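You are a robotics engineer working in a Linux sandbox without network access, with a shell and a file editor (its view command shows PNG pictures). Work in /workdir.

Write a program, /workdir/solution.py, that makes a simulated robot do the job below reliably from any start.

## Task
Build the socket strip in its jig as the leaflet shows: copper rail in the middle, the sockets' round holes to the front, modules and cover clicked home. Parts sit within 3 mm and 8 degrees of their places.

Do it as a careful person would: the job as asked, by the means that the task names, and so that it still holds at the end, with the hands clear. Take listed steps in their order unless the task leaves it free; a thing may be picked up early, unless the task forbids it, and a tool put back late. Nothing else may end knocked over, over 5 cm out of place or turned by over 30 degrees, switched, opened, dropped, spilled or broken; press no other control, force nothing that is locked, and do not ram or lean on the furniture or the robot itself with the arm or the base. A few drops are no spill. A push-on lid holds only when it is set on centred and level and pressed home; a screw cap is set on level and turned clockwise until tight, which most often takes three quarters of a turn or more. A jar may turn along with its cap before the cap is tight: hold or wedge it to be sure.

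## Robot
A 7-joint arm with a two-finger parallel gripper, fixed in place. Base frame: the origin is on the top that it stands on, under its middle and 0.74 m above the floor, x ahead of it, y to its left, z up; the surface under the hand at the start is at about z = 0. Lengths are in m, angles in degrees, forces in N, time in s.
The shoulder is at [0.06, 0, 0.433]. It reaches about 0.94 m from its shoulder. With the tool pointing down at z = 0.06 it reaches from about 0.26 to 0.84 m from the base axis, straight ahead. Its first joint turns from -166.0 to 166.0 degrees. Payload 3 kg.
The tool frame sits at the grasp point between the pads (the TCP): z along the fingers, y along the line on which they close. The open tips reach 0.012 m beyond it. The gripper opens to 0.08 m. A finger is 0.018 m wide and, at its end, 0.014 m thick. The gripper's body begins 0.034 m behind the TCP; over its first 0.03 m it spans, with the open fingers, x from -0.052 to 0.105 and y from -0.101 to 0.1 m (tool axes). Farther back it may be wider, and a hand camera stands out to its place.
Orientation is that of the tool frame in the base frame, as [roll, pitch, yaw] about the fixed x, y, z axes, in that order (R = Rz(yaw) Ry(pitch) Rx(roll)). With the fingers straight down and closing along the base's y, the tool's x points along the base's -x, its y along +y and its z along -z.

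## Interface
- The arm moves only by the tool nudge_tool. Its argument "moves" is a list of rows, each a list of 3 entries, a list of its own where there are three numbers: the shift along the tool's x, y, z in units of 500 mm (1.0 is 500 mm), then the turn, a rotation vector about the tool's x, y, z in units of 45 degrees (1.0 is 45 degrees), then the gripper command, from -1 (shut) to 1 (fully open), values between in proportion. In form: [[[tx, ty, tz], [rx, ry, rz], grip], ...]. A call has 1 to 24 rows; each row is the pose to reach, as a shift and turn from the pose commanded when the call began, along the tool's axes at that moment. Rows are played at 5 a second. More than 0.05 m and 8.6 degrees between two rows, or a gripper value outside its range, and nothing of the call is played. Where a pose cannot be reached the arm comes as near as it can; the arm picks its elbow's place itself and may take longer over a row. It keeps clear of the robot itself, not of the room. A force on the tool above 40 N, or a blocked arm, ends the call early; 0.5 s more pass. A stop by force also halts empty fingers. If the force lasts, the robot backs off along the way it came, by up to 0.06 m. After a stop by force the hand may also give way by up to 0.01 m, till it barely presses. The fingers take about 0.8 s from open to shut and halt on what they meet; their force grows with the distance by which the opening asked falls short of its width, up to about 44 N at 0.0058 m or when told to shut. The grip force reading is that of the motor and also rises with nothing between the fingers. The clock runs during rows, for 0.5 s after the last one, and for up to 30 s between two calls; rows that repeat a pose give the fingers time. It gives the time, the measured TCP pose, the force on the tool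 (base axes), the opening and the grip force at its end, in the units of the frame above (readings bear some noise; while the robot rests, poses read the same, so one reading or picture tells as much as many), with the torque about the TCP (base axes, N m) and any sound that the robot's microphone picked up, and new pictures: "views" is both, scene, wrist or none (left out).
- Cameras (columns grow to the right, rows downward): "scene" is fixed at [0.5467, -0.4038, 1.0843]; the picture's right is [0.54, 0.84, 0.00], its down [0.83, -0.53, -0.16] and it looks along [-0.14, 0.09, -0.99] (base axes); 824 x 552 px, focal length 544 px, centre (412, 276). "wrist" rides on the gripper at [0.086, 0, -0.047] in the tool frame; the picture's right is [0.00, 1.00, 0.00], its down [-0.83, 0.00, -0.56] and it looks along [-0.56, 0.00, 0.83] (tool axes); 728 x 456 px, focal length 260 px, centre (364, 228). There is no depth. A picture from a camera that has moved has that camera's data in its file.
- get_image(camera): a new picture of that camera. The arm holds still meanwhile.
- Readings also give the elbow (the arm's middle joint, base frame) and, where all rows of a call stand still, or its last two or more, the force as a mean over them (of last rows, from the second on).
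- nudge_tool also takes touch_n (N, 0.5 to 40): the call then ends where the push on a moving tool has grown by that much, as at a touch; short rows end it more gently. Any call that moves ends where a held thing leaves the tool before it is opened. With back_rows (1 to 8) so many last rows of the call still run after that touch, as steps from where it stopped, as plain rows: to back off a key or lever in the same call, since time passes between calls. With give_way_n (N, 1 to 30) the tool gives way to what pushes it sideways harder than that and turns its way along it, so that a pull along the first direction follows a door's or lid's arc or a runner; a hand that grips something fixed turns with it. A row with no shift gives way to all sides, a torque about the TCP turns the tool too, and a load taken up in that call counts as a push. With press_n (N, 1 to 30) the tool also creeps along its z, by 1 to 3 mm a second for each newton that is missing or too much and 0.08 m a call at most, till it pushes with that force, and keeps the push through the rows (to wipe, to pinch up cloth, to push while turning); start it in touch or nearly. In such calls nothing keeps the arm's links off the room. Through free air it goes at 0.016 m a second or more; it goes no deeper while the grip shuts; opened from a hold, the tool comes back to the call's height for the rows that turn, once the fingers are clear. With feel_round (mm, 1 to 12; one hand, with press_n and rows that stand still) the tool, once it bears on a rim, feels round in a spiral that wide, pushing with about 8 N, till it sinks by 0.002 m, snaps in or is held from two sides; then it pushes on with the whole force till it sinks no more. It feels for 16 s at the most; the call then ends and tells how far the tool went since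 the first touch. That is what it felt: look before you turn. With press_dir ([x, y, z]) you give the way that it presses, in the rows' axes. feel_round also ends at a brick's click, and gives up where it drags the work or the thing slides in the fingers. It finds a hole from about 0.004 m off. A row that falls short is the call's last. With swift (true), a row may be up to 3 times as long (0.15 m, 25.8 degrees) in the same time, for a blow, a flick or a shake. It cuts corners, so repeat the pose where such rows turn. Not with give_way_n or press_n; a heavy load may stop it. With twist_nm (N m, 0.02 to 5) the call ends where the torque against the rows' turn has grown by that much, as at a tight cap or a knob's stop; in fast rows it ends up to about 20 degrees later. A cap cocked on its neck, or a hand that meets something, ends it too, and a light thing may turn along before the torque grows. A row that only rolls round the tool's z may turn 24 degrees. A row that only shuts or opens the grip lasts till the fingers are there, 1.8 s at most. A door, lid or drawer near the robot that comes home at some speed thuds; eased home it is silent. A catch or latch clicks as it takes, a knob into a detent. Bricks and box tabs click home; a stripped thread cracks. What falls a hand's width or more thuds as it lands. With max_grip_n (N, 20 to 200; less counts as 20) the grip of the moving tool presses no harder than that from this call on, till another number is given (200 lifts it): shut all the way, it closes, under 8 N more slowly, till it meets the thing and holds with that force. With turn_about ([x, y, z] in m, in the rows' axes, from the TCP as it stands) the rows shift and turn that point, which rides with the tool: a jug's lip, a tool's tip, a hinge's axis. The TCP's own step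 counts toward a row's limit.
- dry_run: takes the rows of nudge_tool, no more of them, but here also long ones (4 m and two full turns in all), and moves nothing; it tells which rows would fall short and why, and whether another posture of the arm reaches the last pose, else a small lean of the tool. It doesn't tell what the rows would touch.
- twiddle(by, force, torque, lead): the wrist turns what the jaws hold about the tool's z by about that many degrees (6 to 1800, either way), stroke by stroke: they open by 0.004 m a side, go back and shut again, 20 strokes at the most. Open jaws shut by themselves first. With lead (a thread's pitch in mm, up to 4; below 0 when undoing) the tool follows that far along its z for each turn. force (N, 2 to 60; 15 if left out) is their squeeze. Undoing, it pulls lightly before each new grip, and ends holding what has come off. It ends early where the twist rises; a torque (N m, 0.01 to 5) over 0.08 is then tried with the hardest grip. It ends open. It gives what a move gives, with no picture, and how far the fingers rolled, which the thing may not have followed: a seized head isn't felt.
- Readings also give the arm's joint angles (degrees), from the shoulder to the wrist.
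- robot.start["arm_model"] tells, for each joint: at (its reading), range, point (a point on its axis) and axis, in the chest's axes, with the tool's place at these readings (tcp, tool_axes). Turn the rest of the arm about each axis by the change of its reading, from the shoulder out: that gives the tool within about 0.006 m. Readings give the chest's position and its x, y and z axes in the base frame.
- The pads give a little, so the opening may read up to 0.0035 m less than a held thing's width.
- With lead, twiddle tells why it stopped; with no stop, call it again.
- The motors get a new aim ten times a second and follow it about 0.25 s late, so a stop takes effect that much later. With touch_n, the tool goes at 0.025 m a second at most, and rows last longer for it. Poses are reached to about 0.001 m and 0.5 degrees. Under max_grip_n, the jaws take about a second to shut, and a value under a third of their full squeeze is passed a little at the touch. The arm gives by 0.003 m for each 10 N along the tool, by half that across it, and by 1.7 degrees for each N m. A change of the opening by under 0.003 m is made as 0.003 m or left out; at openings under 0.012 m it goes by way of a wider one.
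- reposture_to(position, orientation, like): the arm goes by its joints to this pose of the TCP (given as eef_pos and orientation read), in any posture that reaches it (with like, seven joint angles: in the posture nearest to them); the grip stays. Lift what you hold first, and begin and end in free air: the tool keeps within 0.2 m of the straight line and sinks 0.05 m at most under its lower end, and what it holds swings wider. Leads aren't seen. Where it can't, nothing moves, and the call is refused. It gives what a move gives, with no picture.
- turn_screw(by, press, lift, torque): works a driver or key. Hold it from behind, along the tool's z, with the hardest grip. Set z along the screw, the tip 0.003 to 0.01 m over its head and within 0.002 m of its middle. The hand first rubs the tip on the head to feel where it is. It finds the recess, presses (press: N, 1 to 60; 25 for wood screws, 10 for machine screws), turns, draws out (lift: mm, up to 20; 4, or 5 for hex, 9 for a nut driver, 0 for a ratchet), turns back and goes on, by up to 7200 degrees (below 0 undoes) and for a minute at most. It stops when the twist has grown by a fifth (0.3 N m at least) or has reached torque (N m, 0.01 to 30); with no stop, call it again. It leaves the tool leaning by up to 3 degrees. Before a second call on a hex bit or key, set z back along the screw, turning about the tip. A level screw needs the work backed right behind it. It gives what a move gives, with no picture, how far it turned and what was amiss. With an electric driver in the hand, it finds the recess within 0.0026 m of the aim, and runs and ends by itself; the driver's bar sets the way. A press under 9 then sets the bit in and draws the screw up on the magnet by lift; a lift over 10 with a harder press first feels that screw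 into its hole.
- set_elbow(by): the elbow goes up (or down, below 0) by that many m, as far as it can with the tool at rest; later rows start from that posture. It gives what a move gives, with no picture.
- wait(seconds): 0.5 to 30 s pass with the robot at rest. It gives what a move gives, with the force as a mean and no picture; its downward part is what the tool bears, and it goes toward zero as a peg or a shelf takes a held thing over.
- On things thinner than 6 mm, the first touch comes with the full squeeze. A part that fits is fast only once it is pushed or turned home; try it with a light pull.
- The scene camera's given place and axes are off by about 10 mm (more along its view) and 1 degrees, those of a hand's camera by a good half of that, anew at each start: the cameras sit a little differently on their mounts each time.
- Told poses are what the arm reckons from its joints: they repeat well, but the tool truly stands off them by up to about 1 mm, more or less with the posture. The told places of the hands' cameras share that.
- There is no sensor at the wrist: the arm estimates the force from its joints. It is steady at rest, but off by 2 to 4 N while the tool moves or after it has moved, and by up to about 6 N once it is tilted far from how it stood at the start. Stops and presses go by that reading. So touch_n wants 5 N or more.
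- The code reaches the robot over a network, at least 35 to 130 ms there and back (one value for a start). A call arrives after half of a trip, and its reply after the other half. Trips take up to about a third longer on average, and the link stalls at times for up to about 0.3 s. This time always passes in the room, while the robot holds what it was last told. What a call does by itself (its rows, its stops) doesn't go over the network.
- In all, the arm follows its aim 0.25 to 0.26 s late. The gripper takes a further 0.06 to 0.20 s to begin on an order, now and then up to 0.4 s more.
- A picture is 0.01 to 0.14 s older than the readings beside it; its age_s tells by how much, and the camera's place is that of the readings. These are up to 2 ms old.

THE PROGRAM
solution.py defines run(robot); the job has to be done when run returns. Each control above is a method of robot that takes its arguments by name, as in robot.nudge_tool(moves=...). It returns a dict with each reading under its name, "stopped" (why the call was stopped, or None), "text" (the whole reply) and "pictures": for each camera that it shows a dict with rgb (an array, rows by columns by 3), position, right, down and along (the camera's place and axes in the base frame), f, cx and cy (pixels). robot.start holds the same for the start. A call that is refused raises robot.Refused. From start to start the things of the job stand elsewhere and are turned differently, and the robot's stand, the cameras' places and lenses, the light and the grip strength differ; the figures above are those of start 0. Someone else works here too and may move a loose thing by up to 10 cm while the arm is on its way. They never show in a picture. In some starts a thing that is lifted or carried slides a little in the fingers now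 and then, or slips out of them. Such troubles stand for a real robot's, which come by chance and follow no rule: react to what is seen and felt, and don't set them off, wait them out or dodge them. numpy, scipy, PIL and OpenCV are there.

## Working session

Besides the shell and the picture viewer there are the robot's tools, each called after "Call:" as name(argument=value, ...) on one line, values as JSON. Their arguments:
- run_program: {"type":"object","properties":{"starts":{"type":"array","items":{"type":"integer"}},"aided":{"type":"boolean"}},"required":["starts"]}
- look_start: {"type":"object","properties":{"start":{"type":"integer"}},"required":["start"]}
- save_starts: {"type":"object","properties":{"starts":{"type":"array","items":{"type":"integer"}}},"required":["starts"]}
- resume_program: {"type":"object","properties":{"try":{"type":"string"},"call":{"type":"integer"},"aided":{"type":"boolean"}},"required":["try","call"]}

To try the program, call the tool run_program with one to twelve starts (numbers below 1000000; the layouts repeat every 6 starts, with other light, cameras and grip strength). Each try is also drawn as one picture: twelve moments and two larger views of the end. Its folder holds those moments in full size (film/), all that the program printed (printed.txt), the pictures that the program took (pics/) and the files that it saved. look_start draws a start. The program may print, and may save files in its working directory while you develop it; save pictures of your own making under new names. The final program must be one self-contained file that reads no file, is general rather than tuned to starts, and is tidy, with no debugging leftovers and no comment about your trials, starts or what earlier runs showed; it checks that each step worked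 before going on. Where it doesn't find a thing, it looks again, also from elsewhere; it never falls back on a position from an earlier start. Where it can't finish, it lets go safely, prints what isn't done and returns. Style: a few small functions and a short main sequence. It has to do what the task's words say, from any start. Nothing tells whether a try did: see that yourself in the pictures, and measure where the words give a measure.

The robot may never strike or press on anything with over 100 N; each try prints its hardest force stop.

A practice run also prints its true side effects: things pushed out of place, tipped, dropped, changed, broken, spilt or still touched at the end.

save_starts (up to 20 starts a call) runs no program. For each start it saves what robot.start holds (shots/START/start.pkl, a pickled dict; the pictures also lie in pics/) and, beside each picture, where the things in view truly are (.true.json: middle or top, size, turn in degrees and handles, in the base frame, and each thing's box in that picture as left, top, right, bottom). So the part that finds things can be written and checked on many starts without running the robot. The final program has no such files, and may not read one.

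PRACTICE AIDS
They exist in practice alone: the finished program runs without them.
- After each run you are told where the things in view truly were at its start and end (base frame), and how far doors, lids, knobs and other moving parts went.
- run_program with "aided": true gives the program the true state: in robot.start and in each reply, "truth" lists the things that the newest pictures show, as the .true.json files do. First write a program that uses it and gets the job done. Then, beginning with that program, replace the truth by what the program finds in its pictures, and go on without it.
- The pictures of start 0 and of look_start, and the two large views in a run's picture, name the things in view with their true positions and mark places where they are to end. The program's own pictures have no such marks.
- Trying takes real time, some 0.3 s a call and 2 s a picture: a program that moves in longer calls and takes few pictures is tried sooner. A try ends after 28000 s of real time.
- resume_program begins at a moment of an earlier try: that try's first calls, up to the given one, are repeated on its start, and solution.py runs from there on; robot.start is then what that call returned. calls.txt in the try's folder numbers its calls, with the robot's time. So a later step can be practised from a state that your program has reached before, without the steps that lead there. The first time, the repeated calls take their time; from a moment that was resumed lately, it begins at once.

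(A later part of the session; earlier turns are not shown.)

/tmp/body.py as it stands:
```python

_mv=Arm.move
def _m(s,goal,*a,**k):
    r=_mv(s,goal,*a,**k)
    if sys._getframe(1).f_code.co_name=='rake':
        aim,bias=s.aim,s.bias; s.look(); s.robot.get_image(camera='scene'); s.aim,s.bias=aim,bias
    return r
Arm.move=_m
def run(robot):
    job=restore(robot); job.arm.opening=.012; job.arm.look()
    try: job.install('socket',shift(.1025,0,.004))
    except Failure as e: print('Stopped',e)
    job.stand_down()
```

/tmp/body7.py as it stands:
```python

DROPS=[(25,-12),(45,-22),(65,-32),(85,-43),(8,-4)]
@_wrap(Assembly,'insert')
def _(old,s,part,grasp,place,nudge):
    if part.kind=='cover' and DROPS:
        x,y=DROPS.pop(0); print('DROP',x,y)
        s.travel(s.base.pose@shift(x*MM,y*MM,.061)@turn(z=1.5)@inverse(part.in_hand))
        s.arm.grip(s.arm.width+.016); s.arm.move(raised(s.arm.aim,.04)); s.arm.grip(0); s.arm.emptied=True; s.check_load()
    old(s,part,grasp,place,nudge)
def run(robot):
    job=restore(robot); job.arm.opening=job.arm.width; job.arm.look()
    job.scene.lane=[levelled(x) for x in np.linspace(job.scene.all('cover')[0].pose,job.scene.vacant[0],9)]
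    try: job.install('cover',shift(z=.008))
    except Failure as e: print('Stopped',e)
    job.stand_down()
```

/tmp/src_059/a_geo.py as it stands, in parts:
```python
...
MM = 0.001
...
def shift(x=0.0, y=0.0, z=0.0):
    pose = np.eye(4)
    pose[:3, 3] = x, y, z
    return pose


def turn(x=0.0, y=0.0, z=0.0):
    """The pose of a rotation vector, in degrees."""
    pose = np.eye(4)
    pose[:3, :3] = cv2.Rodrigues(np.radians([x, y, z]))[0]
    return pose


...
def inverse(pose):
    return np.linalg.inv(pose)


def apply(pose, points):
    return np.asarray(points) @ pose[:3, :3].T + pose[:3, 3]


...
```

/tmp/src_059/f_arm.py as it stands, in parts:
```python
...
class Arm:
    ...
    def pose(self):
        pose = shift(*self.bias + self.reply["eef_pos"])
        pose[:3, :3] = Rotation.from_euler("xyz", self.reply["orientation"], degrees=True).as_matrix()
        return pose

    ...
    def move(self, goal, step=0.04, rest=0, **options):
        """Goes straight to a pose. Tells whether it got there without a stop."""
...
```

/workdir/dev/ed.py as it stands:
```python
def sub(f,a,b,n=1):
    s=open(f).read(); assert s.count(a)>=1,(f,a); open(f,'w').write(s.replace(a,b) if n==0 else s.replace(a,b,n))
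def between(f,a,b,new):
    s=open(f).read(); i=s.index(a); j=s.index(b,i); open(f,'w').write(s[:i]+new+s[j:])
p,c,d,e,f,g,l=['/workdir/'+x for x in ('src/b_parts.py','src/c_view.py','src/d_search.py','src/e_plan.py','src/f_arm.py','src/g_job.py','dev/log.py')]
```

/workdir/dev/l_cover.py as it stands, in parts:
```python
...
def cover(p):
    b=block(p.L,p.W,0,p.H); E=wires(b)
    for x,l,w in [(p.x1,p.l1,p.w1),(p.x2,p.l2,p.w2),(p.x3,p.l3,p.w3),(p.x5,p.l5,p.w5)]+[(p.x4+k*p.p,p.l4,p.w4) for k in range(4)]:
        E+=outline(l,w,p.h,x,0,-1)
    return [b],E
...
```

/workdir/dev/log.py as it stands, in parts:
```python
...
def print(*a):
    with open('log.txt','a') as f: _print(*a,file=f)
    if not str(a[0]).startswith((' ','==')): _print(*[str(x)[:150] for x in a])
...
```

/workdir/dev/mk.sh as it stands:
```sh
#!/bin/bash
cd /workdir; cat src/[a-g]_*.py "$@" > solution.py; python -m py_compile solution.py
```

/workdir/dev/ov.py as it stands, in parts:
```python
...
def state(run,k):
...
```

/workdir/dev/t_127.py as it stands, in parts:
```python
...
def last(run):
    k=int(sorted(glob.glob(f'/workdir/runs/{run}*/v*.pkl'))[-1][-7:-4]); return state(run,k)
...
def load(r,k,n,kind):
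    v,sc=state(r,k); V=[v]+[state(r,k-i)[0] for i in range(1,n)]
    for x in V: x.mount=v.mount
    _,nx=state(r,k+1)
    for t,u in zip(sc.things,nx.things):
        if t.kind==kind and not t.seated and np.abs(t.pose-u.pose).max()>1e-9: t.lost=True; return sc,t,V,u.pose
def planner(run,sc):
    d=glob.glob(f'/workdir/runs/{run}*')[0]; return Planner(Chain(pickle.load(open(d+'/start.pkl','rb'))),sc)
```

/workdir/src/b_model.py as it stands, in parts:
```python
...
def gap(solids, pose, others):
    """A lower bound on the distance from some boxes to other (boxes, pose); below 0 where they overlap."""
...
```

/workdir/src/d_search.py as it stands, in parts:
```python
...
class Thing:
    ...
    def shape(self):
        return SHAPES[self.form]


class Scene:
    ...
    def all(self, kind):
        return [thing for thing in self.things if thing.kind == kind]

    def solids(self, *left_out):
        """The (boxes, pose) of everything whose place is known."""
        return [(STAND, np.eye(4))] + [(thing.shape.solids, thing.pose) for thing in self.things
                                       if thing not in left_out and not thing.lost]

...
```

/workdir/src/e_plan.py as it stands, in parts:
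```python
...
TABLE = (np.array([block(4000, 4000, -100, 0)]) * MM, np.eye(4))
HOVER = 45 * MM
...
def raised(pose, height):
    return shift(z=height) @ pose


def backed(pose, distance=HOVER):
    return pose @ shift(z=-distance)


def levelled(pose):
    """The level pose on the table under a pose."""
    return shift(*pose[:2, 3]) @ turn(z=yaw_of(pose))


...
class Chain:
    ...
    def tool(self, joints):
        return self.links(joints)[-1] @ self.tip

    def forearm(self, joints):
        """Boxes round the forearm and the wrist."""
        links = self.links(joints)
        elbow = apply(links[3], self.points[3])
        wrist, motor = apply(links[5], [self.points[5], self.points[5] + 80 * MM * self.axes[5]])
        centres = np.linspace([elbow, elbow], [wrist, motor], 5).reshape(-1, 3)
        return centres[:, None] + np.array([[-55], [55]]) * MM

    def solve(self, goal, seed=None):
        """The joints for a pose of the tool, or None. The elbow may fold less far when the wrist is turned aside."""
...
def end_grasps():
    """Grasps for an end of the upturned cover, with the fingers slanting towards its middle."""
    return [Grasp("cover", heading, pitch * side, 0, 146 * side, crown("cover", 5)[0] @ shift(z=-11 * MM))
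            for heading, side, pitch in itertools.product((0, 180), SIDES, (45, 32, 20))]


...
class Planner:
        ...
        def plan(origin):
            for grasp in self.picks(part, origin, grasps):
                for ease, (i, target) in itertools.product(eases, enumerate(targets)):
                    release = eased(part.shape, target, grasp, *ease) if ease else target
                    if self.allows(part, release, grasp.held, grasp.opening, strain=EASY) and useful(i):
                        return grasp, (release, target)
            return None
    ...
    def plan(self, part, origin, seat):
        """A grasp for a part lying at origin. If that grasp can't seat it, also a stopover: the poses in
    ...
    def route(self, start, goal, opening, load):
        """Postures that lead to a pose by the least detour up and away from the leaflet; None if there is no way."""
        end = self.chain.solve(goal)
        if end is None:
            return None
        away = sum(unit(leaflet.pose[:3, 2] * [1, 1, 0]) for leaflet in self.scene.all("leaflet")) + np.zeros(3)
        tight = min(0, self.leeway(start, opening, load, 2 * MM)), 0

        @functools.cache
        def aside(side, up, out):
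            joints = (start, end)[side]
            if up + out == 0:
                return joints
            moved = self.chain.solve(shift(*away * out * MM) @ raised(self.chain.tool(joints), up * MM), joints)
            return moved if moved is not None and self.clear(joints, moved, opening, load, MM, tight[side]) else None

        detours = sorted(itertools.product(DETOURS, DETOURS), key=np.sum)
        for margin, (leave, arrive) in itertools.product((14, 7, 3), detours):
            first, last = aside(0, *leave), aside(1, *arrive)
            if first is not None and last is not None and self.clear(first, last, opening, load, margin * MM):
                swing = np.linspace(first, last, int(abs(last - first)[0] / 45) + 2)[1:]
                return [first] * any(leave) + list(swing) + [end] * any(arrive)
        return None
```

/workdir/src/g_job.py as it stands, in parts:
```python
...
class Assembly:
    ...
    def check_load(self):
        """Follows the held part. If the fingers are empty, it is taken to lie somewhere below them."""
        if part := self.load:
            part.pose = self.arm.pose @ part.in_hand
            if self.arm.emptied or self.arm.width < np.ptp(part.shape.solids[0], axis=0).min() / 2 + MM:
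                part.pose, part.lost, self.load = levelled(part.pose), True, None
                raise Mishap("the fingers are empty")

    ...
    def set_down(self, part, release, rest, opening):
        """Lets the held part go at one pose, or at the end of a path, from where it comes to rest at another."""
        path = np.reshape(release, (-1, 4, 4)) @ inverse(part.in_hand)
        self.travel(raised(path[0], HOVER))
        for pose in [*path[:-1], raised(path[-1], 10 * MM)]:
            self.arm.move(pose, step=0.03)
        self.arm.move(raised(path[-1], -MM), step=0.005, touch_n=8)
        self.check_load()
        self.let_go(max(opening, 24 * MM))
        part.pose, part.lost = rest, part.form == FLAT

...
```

```bash
cd /workdir; sed -n 1,40p dev/t_127.py; cat dev/res.py; cat src/a_geo.py | sed -n 1,57p
```

```text
exec(open('/workdir/dev/ov.py').read())
import json,time
from PIL import Image
def pic(run,n,mount):
    d=glob.glob(f'/workdir/runs/{run}*')[0]; J=json.load(open(f'{d}/pics/{n:03d}_wrist.json')); J['rgb']=np.array(Image.open(f'{d}/pics/{n:03d}_wrist.png').convert('RGB'))
    return View(J,.012,mount)
def last(run):
    k=int(sorted(glob.glob(f'/workdir/runs/{run}*/v*.pkl'))[-1][-7:-4]); return state(run,k)
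def case127():
    v,sc=last('061_start127')
    cover=sc.all('cover')[0]; cover.pose=shift(.343,-.267)@turn(z=90); cover.seated=False
    boot=sc.all('boot')[0]; boot.seated=False; boot.lost=True; boot.pose=shift(.2,-.603)@turn(z=90)
    return sc,boot,[pic('060_start127',n,v.mount) for n in (419,422,425,428,430,433,436)]
def case128():
    v,sc=last('061_start128')
    cover=sc.all('cover')[0]; cover.pose=shift(.4,-.25); cover.seated=False; cover.lost=True
    return sc,cover,[pic('060_start128',n,v.mount) for n in (422,426,428,430,432,435,437)]
import re
def cases():
    out=[]
    for r,s in pickle.load(open('/tmp/cases.pkl','rb')):
        w=s[-1][1].split()
        if w[0]!='recover' or w[1] not in MODULES: continue
        k=s[-1][0]; n=len(s)+2
        if not os.path.exists(f'/workdir/runs/{r}/v{k+1:03d}.pkl'): continue
        out.append((r,k,n,w[1]))
    return out
def load(r,k,n,kind):
    v,sc=state(r,k); V=[v]+[state(r,k-i)[0] for i in range(1,n)]
    for x in V: x.mount=v.mount
    _,nx=state(r,k+1)
    for t,u in zip(sc.things,nx.things):
        if t.kind==kind and not t.seated and np.abs(t.pose-u.pose).max()>1e-9: t.lost=True; return sc,t,V,u.pose
def planner(run,sc):
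    d=glob.glob(f'/workdir/runs/{run}*')[0]; return Planner(Chain(pickle.load(open(d+'/start.pkl','rb'))),sc)
"""python dev/res.py RUN K body.py : builds solution.py that resumes at look K of a run"""
import sys,glob,pickle,base64,os,re,zlib
d=sorted(glob.glob(f'/workdir/runs/{sys.argv[1]}*'))[0]; k=int(sys.argv[2]); D=pickle.load(open(f'{d}/v{k:03d}.pkl','rb')); D.pop('pic')
s=int(d.split('start')[1])
f=f'{d}/start.pkl' if os.path.exists(f'{d}/start.pkl') else f'/workdir/shots/{s}/start.pkl'
S=pickle.load(open(f,'rb')); D['start']={x:S[x] for x in ('arm_model','chest position')}
calls=[l.split()[0] for l in open(f'{d}/calls.txt') if 'get_image' in l]
open('/tmp/state.py','w').write(f'''
import base64,zlib
_D=pickle.loads(zlib.decompress(base64.b64decode({base64.b64encode(zlib.compress(pickle.dumps(D)))!r})))
def restore(robot):
    robot.start.update(_D['start']); job=Assembly(robot); job.arm.mount[:]=_D['mount']; job.scene.bench=_D['bench']; job.scene.vacant=_D.get('vacant',[])
    for kind,pose,ih,seated in _D['things']:
        t=Thing(kind,pose); t.seated=seated; t.in_hand=ih; job.scene.things.append(t)
        if ih is not None: job.load=t; job.arm.opening=0
        if kind=='jig' or kind=='shell' and seated: job.base=t
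    job.scene.enough=_D.get('enough',.46)
    for t,l in zip(job.scene.things,_D.get('lost',())): t.lost=l
    for t,l in zip(job.scene.things,_D.get('forms',())): t.form=l
    return job
''')
os.system(f'/workdir/dev/mk.sh dev/log.py /tmp/state.py {sys.argv[3]}'); print('try',os.path.basename(d),'call',calls[k-1])
"""Builds the socket strip in its jig, in the leaflet's order.

Everything is found by fitting edge models of the kit to pictures of the wrist camera, which is first calibrated
on the jig. Each part is measured again just before it is gripped and once more in the hand, is pushed home until
it snaps, and is checked in its seat. Parts that have been moved or have slipped out are looked for anew; where
the fingers can't get at them, they are first dragged or raked into the open.
Poses are 4 x 4 matrices, in m; angles are in degrees.
"""
import contextlib
import functools
import heapq
import itertools

import cv2
import numpy as np
from scipy.optimize import least_squares
from scipy.spatial.transform import Rotation

MM = 0.001


# ---------------------------------------------------------------- poses

def shift(x=0.0, y=0.0, z=0.0):
    pose = np.eye(4)
    pose[:3, 3] = x, y, z
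    return pose


def turn(x=0.0, y=0.0, z=0.0):
    """The pose of a rotation vector, in degrees."""
    pose = np.eye(4)
    pose[:3, :3] = cv2.Rodrigues(np.radians([x, y, z]))[0]
    return pose


def turn_of(pose):
    return Rotation.from_matrix(pose[:3, :3]).as_rotvec(degrees=True)


def yaw_of(pose):
    return np.degrees(np.arctan2(pose[1, 0], pose[0, 0]))


def inverse(pose):
    return np.linalg.inv(pose)


def apply(pose, points):
    return np.asarray(points) @ pose[:3, :3].T + pose[:3, 3]


def unit(vectors):
    return vectors / (np.linalg.norm(vectors, axis=-1, keepdims=True) + 1e-12)


DOWN = turn(x=180)
```

```bash
cd /workdir; cat > dev/t_swing.py <<'E'
exec(open('/workdir/dev/t_127.py').read())
v,sc=state('064_start128',9); pl=planner('061_start128',sc); cover=sc.all('cover')[0]
g=[g for g in end_grasps() if g.heading==180 and g.pitch==-20][0]; cover.in_hand=inverse(g.held)
P=np.array([[-90,37,26,139,89,3,-160],[-57,30,8,122,19,69,-99],[-26,24,-8,105,-50,133,-40],[-24,37,-12,104,-42,122,-31.]])
P[0]=pl.chain.solve(backed(cover.pose@g.pose))
for a,b in zip(P,P[1:]):
    print('n',int(np.abs(b - a) @ [0.6, 0.6, 0.3, 0.4, 0.2, 0.2, 0.2]) + 2)
    for j in np.linspace(a,b,13):
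        T=pl.chain.tool(j); C=T@cover.in_hand
        gs={t.kind:gap(cover.shape.solids,C,[(t.shape.solids,t.pose)]) for t in sc.things if t is not cover}
        k=min(gs,key=gs.get)
        print((T[:3,3]*1000).round(),(apply(C,[[-.1675,0,.015],[.1675,0,.015]])*1000).round().tolist(),k,round(gs[k]*1000),'table',round(1000*gap(cover.shape.solids,C,[TABLE])),'arm',round(1000*gap(cover.shape.solids,C,[(pl.chain.forearm(j),np.eye(4))])))
E
python dev/t_swing.py; grep -n "def gap" -A22 src/b_model.py
```

```text
n 77
[ 228. -363.   61.] [[206.0, -363.0, 57.0], [541.0, -358.0, 57.0]] jig 34 table 42 arm 157
[ 259. -373.   66.] [[238.0, -374.0, 61.0], [571.0, -353.0, 86.0]] charger 59 table 46 arm 152
[ 289. -378.   73.] [[269.0, -380.0, 66.0], [598.0, -340.0, 114.0]] socket 65 table 50 arm 148
[ 317. -378.   81.] [[297.0, -381.0, 73.0], [620.0, -322.0, 139.0]] socket 69 table 56 arm 144
[ 343. -373.   89.] [[323.0, -377.0, 80.0], [639.0, -298.0, 161.0]] socket 70 table 63 arm 141
[ 364. -363.   98.] [[345.0, -369.0, 89.0], [653.0, -271.0, 179.0]] socket 70 table 70 arm 139
[ 382. -351.  107.] [[363.0, -358.0, 97.0], [662.0, -242.0, 193.0]] socket 69 table 77 arm 136
[ 394. -337.  116.] [[376.0, -345.0, 106.0], [667.0, -210.0, 202.0]] socket 69 table 85 arm 132
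[ 401. -323.  124.] [[383.0, -331.0, 115.0], [667.0, -178.0, 206.0]] socket 73 table 92 arm 128
[ 404. -308.  133.] [[386.0, -318.0, 124.0], [662.0, -146.0, 206.0]] socket 74 table 99 arm 125
[ 402. -296.  142.] [[384.0, -306.0, 134.0], [652.0, -115.0, 200.0]] socket 73 table 108 arm 131
[ 396. -285.  151.] [[378.0, -296.0, 145.0], [636.0, -87.0, 191.0]] socket 75 table 117 arm 132
[ 386. -278.  161.] [[369.0, -290.0, 157.0], [614.0, -63.0, 177.0]] socket 82 table 127 arm 128
n 74
[ 386. -278.  161.] [[369.0, -290.0, 157.0], [614.0, -63.0, 177.0]] socket 82 table 127 arm 128
[ 375. -274.  172.] [[358.0, -287.0, 170.0], [588.0, -44.0, 161.0]] leaflet 66 table 130 arm 121
[ 362. -273.  185.] [[346.0, -288.0, 186.0], [556.0, -31.0, 142.0]] leaflet 47 table 111 arm 116
[ 349. -276.  200.] [[334.0, -292.0, 203.0], [520.0, -25.0, 123.0]] leaflet 34 table 92 arm 110
[ 336. -283.  218.] [[322.0, -299.0, 224.0], [479.0, -28.0, 104.0]] leaflet 28 table 74 arm 108
[ 324. -292.  239.] [[312.0, -308.0, 247.0], [436.0, -41.0, 88.0]] leaflet 30 table 59 arm 107
[ 314. -303.  262.] [[305.0, -319.0, 274.0], [391.0, -63.0, 75.0]] leaflet 42 table 50 arm 107
[ 307. -316.  289.] [[300.0, -330.0, 303.0], [346.0, -96.0, 69.0]] rack 35 table 47 arm 108
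[ 302. -328.  319.] [[298.0, -341.0, 336.0], [302.0, -137.0, 70.0]] rack 41 table 52 arm 85
[ 301. -340.  352.] [[299.0, -350.0, 371.0], [262.0, -186.0, 81.0]] switch 32 table 65 arm 77
[ 303. -349.  387.] [[304.0, -357.0, 408.0], [227.0, -241.0, 103.0]] switch 39 table 89 arm 77
[ 307. -356.  425.] [[310.0, -360.0, 446.0], [198.0, -299.0, 136.0]] switch 87 table 126 arm 65
[ 314. -359.  464.] [[319.0, -359.0, 485.0], [176.0, -357.0, 182.0]] switch 127 table 175 arm 66
n 18
[ 314. -359.  464.] [[319.0, -359.0, 485.0], [176.0, -357.0, 182.0]] switch 127 table 175 arm 66
[ 315. -360.  453.] [[320.0, -360.0, 474.0], [177.0, -358.0, 171.0]] switch 119 table 165 arm 67
[ 315. -361.  442.] [[321.0, -361.0, 464.0], [178.0, -359.0, 160.0]] switch 114 table 154 arm 68
[ 316. -362.  432.] [[322.0, -362.0, 453.0], [179.0, -360.0, 150.0]] boot 105 table 143 arm 69
[ 317. -362.  421.] [[322.0, -362.0, 442.0], [180.0, -361.0, 139.0]] boot 94 table 132 arm 70
[ 317. -363.  410.] [[322.0, -363.0, 432.0], [181.0, -362.0, 128.0]] boot 83 table 121 arm 70
[ 317. -363.  400.] [[322.0, -363.0, 421.0], [181.0, -363.0, 117.0]] boot 73 table 110 arm 69
[ 317. -364.  389.] [[322.0, -364.0, 410.0], [182.0, -363.0, 106.0]] boot 73 table 100 arm 70
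[ 317. -364.  378.] [[322.0, -364.0, 400.0], [182.0, -364.0, 95.0]] shell 69 table 89 arm 71
[ 316. -364.  368.] [[322.0, -364.0, 389.0], [182.0, -365.0, 85.0]] shell 62 table 78 arm 72
[ 316. -364.  357.] [[321.0, -364.0, 379.0], [182.0, -365.0, 74.0]] jig 57 table 68 arm 73
[ 315. -364.  347.] [[320.0, -364.0, 368.0], [181.0, -366.0, 63.0]] jig 46 table 57 arm 75
[ 314. -363.  336.] [[319.0, -363.0, 358.0], [181.0, -366.0, 53.0]] jig 41 table 46 arm 76
76:def gap(solids, pose, others):
77-    """A lower bound on the distance from some boxes to other (boxes, pose); below 0 where they overlap."""
78-    least = np.inf
79-    for boxes, frame in others:
80-        relative = inverse(pose) @ frame
81-        theirs = relative[:3, :3].T
82-        axes = unit(np.vstack([np.eye(3), theirs, np.cross(np.eye(3)[:, None], theirs).reshape(9, 3) + 1e-6])).T
83-        apart = np.abs((apply(relative, boxes.mean(axis=1)) - solids.mean(axis=1)[:, None]) @ axes)
84-        extents = (np.ptp(solids, axis=1) @ np.abs(axes))[:, None] + np.ptp(boxes, axis=1) @ np.abs(theirs @ axes)
85-        least = min(least, (apart - extents / 2).max(axis=2).min())
86-    return least
```

```bash
cd /workdir; cat > /tmp/e1.py <<'E'
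exec(open('dev/ed.py').read())
sub(e,'''        for margin, (leave, arrive) in itertools.product((14, 7, 3), detours):
''','''        swings_wide = load and np.linalg.norm(load.in_hand[:3, 3]) > 0.11
        for margin, (leave, arrive) in itertools.product((100, 50, 14) if swings_wide else (14, 7, 3), detours):
''')
sub(g,'''            self.arm.move(pose, step=0.03)
        self.arm.move(raised(path[-1], -MM), step=0.005, touch_n=8)
''','''            self.arm.move(pose, step=0.03)
            self.check_load()
        self.arm.move(raised(path[-1], -MM), step=0.005, touch_n=8)
''')
E
python /tmp/e1.py; dev/mk.sh; cat > dev/t_swing2.py <<'E'
exec(open('/workdir/dev/t_127.py').read())
v,sc=state('064_start128',9); pl=planner('061_start128',sc); cover=sc.all('cover')[0]
_,s0=state('061_start128',12); sc.lane=[levelled(x) for x in np.linspace(s0.all('cover')[0].pose,s0.all('shell')[0].pose,9)]
J=sc.all('shell')[0].pose
def show(pl,sc,cover,J):
    r=pl.plan(cover,cover.pose,J@shift(z=.008))
    if r and r[1] is not None and np.ndim(r[1][0])!=3: cover.pose=r[1][1]; r=pl.plan(cover,cover.pose,J@shift(z=.008))
    if not r or r[1] is None: print('none'); return
    g=r[0]; cover.in_hand=inverse(g.held); a=pl.chain.solve(backed(cover.pose@g.pose)); t0=time.time()
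    R=pl.route(a,raised(r[1][0][0]@g.held,HOVER),.058,cover)
    if R is None: print('NO ROUTE'); return
    P=[a]+R
    print(round(time.time()-t0),'s',[(pl.chain.tool(j)[:3,3]*1000).round().tolist() for j in P],[round(1000*min(gap(cover.shape.solids,pl.chain.tool(j)@cover.in_hand,[TABLE,*sc.solids(cover)]) for j in np.linspace(x,y,20))) for x,y in zip(P,P[1:])],flush=True)
if sys.argv[1]=='0': show(pl,sc,cover,J)
for s in range(115+2*int(sys.argv[1]),117+2*int(sys.argv[1])):
    run=f'059_start{s}'; v,sc=last(run); cover=sc.all('cover')[0]; cover.seated=False; J=sc.all('shell')[0].pose; pl=planner(run,sc)
    _,s0=state(run,12); sc.lane=[levelled(x) for x in np.linspace(s0.all('cover')[0].pose,s0.all('shell')[0].pose,9)]
    for rel in (shift(.02,-.09,.023)@turn(x=180),):
        cover.pose=J@rel; print(s%6,end=' '); show(pl,sc,cover,J)
E
nproc; for i in 0 1 2; do (timeout 400 python dev/t_swing2.py $i > /tmp/sw$i.txt 2>&1 &) ; done; sleep 75; cat /tmp/sw?.txt
```

```text
2
10 s [[228.0, -363.0, 61.0], [228.0, -363.0, 341.0], [314.0, -362.0, 614.0], [314.0, -362.0, 334.0]] [34, 104, 39]
1 4 s [[343.0, -428.0, 61.0], [343.0, -428.0, 191.0], [343.0, -192.0, 464.0], [343.0, -192.0, 334.0]] [42, 108, 45]
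2 7 s [[226.0, -362.0, 61.0], [226.0, -362.0, 341.0], [312.0, -361.0, 614.0], [312.0, -361.0, 334.0]] [34, 104, 39]
3 12 s [[543.0, -326.0, 61.0], [543.0, -326.0, 341.0], [370.0, -326.0, 614.0], [370.0, -326.0, 334.0]] [42, 59, 45]
4 9 s [[547.0, -334.0, 61.0], [547.0, -334.0, 341.0], [187.0, -291.0, 614.0], [187.0, -291.0, 334.0]] [42, 72, 45]
5 11 s [[77.0, -393.0, 61.0], [77.0, -393.0, 191.0], [221.0, -392.0, 292.0], [360.0, -383.0, 614.0], [360.0, -383.0, 334.0]] [34, 122, 102, 45]
0 8 s [[534.0, -332.0, 61.0], [534.0, -332.0, 341.0], [362.0, -331.0, 614.0], [362.0, -331.0, 334.0]] [42, 64, 45]
```

```bash
cd /workdir; sed 's/^DROPS=.*/DROPS=[(25,-12)]/' /tmp/body7.py > /tmp/body8.py; head -c 1500 /dev/null; grep -n "get_image" runs/061_start128/calls.txt | awk '{print NR": "$0}' | tail -8; ls runs/061_start128/v*.pkl | tail -2; grep -c . runs/064_start128/solution.py
```

```text
55: 374:374 577.2 s get_image
56: 385:385 589.4 s get_image
57: 390:390 596.3 s get_image
58: 397:397 609.2 s get_image
59: 404:404 617.6 s get_image
60: 408:408 623.4 s get_image
61: 415:415 634.7 s get_image
62: 428:428 648.5 s get_image
runs/061_start128/v061.pkl
runs/061_start128/v062.pkl
1454
```

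```bash
cd /workdir; python dev/res.py 061_start128 60 /tmp/body8.py
```

```text
try 061_start128 call 408
```

Call:
resume_program(try="061_start128", call=408)

```text
start 128: the program ran to its end; ended at 827 s after 88 calls; force stops 0; side effects: none; picture: runs/065_start128/film.png
truly, at the start (base frame, m): bottom shell middle [0.176, -0.364, 0.007], turned 2.0 degrees; brass rail middle [0.4, -0.13, 0.013], turned 0.0 degrees; copper rail middle [0.4, -0.1, 0.013], turned 0.0 degrees; brass rail middle [0.4, -0.16, 0.013], turned 0.0 degrees; cord boot middle [0.754, -0.121, 0.014], turned -6.0 degrees; socket module middle [0.13, -0.247, 0.018], turned -6.0 degrees; socket module middle [0.04, -0.205, 0.018], turned 8.0 degrees; socket module middle [0.256, -0.1, 0.018], turned 31.0 degrees; socket module middle [0.145, -0.152, 0.018], turned -6.0 degrees; switch module middle [0.684, -0.141, 0.019], turned 24.0 degrees; breaker module middle [0.759, -0.294, 0.02], turned 18.0 degrees; charger module middle [0.543, -0.143, 0.018], turned -8.0 degrees; surge module middle [0.658, -0.206, 0.018], turned -10.0 degrees; strip cover middle [0.609, -0.356, 0.016], turned 0.0 degrees; leaflet middle [0.421, 0.053, 0.133], turned 1.0 degrees
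truly, at the end (base frame, m): bottom shell middle [0.408, -0.25, 0.015], turned 0.0 degrees; cord boot middle [0.234, -0.25, 0.026], turned 0.0 degrees; socket module middle [0.364, -0.25, 0.03], turned 0.0 degrees; socket module middle [0.457, -0.25, 0.03], turned 0.0 degrees; socket module middle [0.411, -0.25, 0.03], turned 0.0 degrees; socket module middle [0.503, -0.25, 0.03], turned 0.0 degrees; switch module middle [0.273, -0.25, 0.031], turned 0.0 degrees; breaker module middle [0.3, -0.25, 0.032], turned 0.0 degrees; charger module middle [0.547, -0.25, 0.03], turned 0.0 degrees; surge module middle [0.323, -0.25, 0.03], turned 0.0 degrees; strip cover middle [0.4, -0.25, 0.032], turned 0.0 degrees; leaflet middle [0.421, 0.053, 0.133], turned 1.0 degrees
DROP 25 -12
cover: the fingers are empty
```

```bash
cd /workdir; grep -v "^  look\|TRUTH\|move grip\|move settle" runs/065_start128/log.txt | cut -c1-170 | tail -52; dev/mk.sh; awk 'length>120' solution.py | wc -l; python -m pyflakes solution.py 2>&1 | head; grep -n "open(\|pickle\|truth\|print(" solution.py; cp solution.py /tmp/solution_066.py; rm -rf /tmp/src_066; cp -r src /tmp/src_066
```

```text
  hunted cover (427.6,-338.9,31.0) yaw 0.1 tilt 0.3 False [0.13, 0.74, 0.29]
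  plan cover (427.6,-338.9,31.0) yaw 0.1 tilt 0.3 (180, 0, 0, 0) via (389.4,-360.2,30.0) yaw 0.8 tilt 0.0 2.5 186s
    swing [-43.  35.   0. 132.   0.  12. -43.]  off 1.0 z78 t720 F[0.8, -0.2, 1.1] w12.0 g0.1
  find cover [(0.82, 0.82)] (427.7,-338.5,31.0) yaw 0.1 tilt 0.3 [ 0.1 -0.4  0.  -0.   0.   0. ] 2s
    move take [ 0.7 -0.3  0.4  0.1 -0.2  0.4] t727 F[1.2, -0.5, 0.7] w70.0 g0.0
    move take [ 0.2 -0.1 -0.2  0.1 -0.2  0.4] t730 F[1.4, -1.0, -1.4] w57.4 g38.1
    swing [-48.  35.  -0. 135.  -0.  11. -48.]  off 1.0 z78 t730 F[1.3, -1.3, 0.2] w57.4 g37.9
    move set_down [ 0.7  0.4 -0.2 -0.1  0.  -0.4] t732 F[1.5, -1.3, -0.9] w57.4 g37.6
    move set_down [ 0.1  0.3 -1.8 -0.1 -0.1 -0.5] t733 F[0.3, 0.9, 7.5] w57.4 g38.3
    move let_go [ 0.6  0.2  0.1  0.1  0.1 -0.4] t735 F[0.8, -1.0, 0.5] w69.4 g0.0
  plan cover (389.4,-360.2,30.0) yaw 0.8 tilt 0.0 (180, -20, 0, -146) via (656.0,-356.3,-63.1) yaw 0.8 tilt 38.5 2.5 6s
    swing [ -90.   37.   26.  139.   89.    3. -160.]  off 3.0 z61 t744 F[2.3, -1.6, 1.4] w69.4 g0.1
  find cover [(0.74, 0.74)] (392.6,-360.0,30.0) yaw 1.5 tilt 0.0 [ 3.2 -0.2 -0.   0.   0.  -0.6] 3s
    move take [ 0.3  0.3  0.4 -0.1  0.  -0.2] t752 F[1.3, -0.7, 0.1] w69.4 g0.0
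    move take [-0.1  1.1 -0.2 -0.1  0.2 -0.2] t754 F[1.7, -0.8, -0.9] w57.8 g38.2
    swing [-58. -20. -12. 157.  23.  39. -89.]  off 1.0 z341 t765 F[2.0, -0.9, -0.5] w57.8 g38.3
    swing [-25.  14.  -7.  99. -64. 143. -57.]  off 2.0 z615 t769 F[-1.4, -1.9, -0.4] w57.8 g38.0
    swing [-24.  37. -12. 104. -42. 122. -31.]  off 1.0 z334 t771 F[-1.6, -0.2, -0.4] w57.8 g37.8
    move set_down [ 1.  -0.1 -0.4 -0.  -0.1 -0. ] t772 F[-1.4, -1.8, -1.1] w57.8 g37.8
    move set_down [ 1.2 -0.3 -0.9 -0.   1.1 -0. ] t773 F[-1.4, -0.1, 3.5] w57.8 g38.3
    move set_down [ 0.6  0.1 -0.2 -0.1  1.   0.1] t774 F[-2.4, -1.4, 1.3] w57.8 g38.1
    move set_down [ 0.7 -0.3 -0.8 -0.2  0.9  0.1] t775 F[-2.1, -1.9, 0.9] w57.8 g38.0
    move set_down [ 0.6 -0.4 -0.5  0.1  0.8 -0. ] t776 F[-1.5, -1.7, 2.5] w57.8 g38.0
    move set_down [ 0.8 -0.8 -0.4  0.1  0.5  0. ] t777 F[-1.0, -1.6, 1.8] w57.8 g38.1
    move set_down [ 0.3 -1.1 -0.6  0.2  0.4  0. ] t778 F[-1.0, -1.9, 1.2] w57.8 g38.0
    move set_down [ 0.5 -0.6 -0.9 -0.1  0.2  0.1] t779 F[0.0, -1.7, 1.3] w57.8 g37.9
    move set_down [ 0.3 -0.8 -1.8  0.  -0.1  0.2] t780 F[1.1, -1.7, 0.8] w57.8 g38.0
    move set_down [ 0.9 -0.4 -0.6  0.   0.   0.2] t781 F[1.1, -1.6, 1.2] w57.8 g38.2
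    move let_go [ 0.1 -1.  -0.2  0.1  0.   0.1] t784 F[-0.3, -1.9, 0.5] w69.8 g0.0
  plan cover (389.4,-360.2,0.0) yaw -179.2 tilt 0.0 (180, 15, 0, 30)  2.5 2s
    swing [-28.  50.  -7.  97.  -7.  49. -29.]  off 0.0 z81 t787 F[0.4, -2.3, 0.2] w69.8 g0.1
    swing [-54.  42.   9. 121.  -2.  23.  43.]  off 1.0 z60 t790 F[1.6, -1.5, 0.8] w69.8 g0.0
    swing [-81.  35.  24. 145.   3.  -4. 114.]  off 6.0 z92 t792 F[1.9, -1.9, 0.0] w69.8 g0.2
    swing [-78.  38.  25. 142.  25.  -5.  95.]  off 0.0 z72 t793 F[2.0, -1.0, 1.3] w69.8 g0.0
  find cover [(0.86, 0.86)] (391.6,-360.5,-0.0) yaw -179.3 tilt 0.0 [-2.3  0.3 -0.  -0.  -0.  -0.1] 2s
    move take [ 0.2 -0.2  0.   0.2  0.1  0.1] t801 F[2.1, -0.8, 0.8] w69.8 g0.0
    move take [-0.1 -0.3 -0.4  0.2  0.   0.1] t804 F[2.2, -1.8, 0.5] w57.8 g37.5
    swing [-83.  30.  27. 146.   5.  -1. 114.]  off 4.0 z118 t806 F[3.3, -1.4, -0.9] w57.8 g38.0
    swing [-54.  28.  10. 140.  -2.  16.  45.]  off 1.0 z107 t809 F[1.5, -1.2, -1.3] w57.8 g37.2
    swing [-24.  25.  -7. 135.  -8.  33. -23.]  off 0.0 z133 t811 F[0.7, -1.2, 0.4] w57.8 g37.7
    swing [-23.  32.  -8. 133.  -6.  28. -24.]  off 0.0 z88 t812 F[0.6, -2.0, -0.6] w57.8 g37.6
  load [-0.4 -0.3  0.1  0.1  0.   0.1] 0.57 [(0.57, [-0.3, -0.4, 0.1, 0.1, -0.0, 0.1])]
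  base [-0.  0.  0.  0.  0.  0.] 0.0
    move push_home [-0.7  0.5 -0.4  0.   0.1 -0.2] t819 F[1.6, -2.3, 0.8] w57.8 g37.8
    move push_home [-0.4  0.4 -2.   0.1 -0.1 -0.1] t820 F[1.1, -2.2, 7.1] w57.8 g37.8
    move push_home [ 0.1  0.3 -4.   0.1 -0.1 -0.1] t821 F[-0.1, -1.2, 11.7] w57.8 g37.7
    move push_home [ 0.1  0.1 -5.7  0.   0.1 -0.1] t822 F[-2.1, -0.8, 18.2] w57.8 g37.7
    move push_home [ 0.7  0.1 -6.8  0.   0.1 -0.1] t822 F[-4.7, 1.3, 18.7] w57.8 g38.2 heard=snap
    move let_go [-0.   0.8  0.4  0.1  0.1 -0.1] t826 F[1.0, -1.3, -0.4] w69.8 g0.2
  base [-0.  0.  0.  0.  0.  0.] 0.0
  sits cover [-0.3  0.8  0.3 -0.1  0.   0. ] 0.73
    move stand_down [-0.1  0.1 -0.   0.  -0.1 -0.1] t827 F[-0.1, -1.0, 0.4] w69.8 g0.0
0
python3.13: No module named pyflakes
1567:                print(f"{kind}: {mishap}")
1594:        print(f"Stopped, as {failure}. Not put in: {', '.join(step[0] for step in steps)}.")
```

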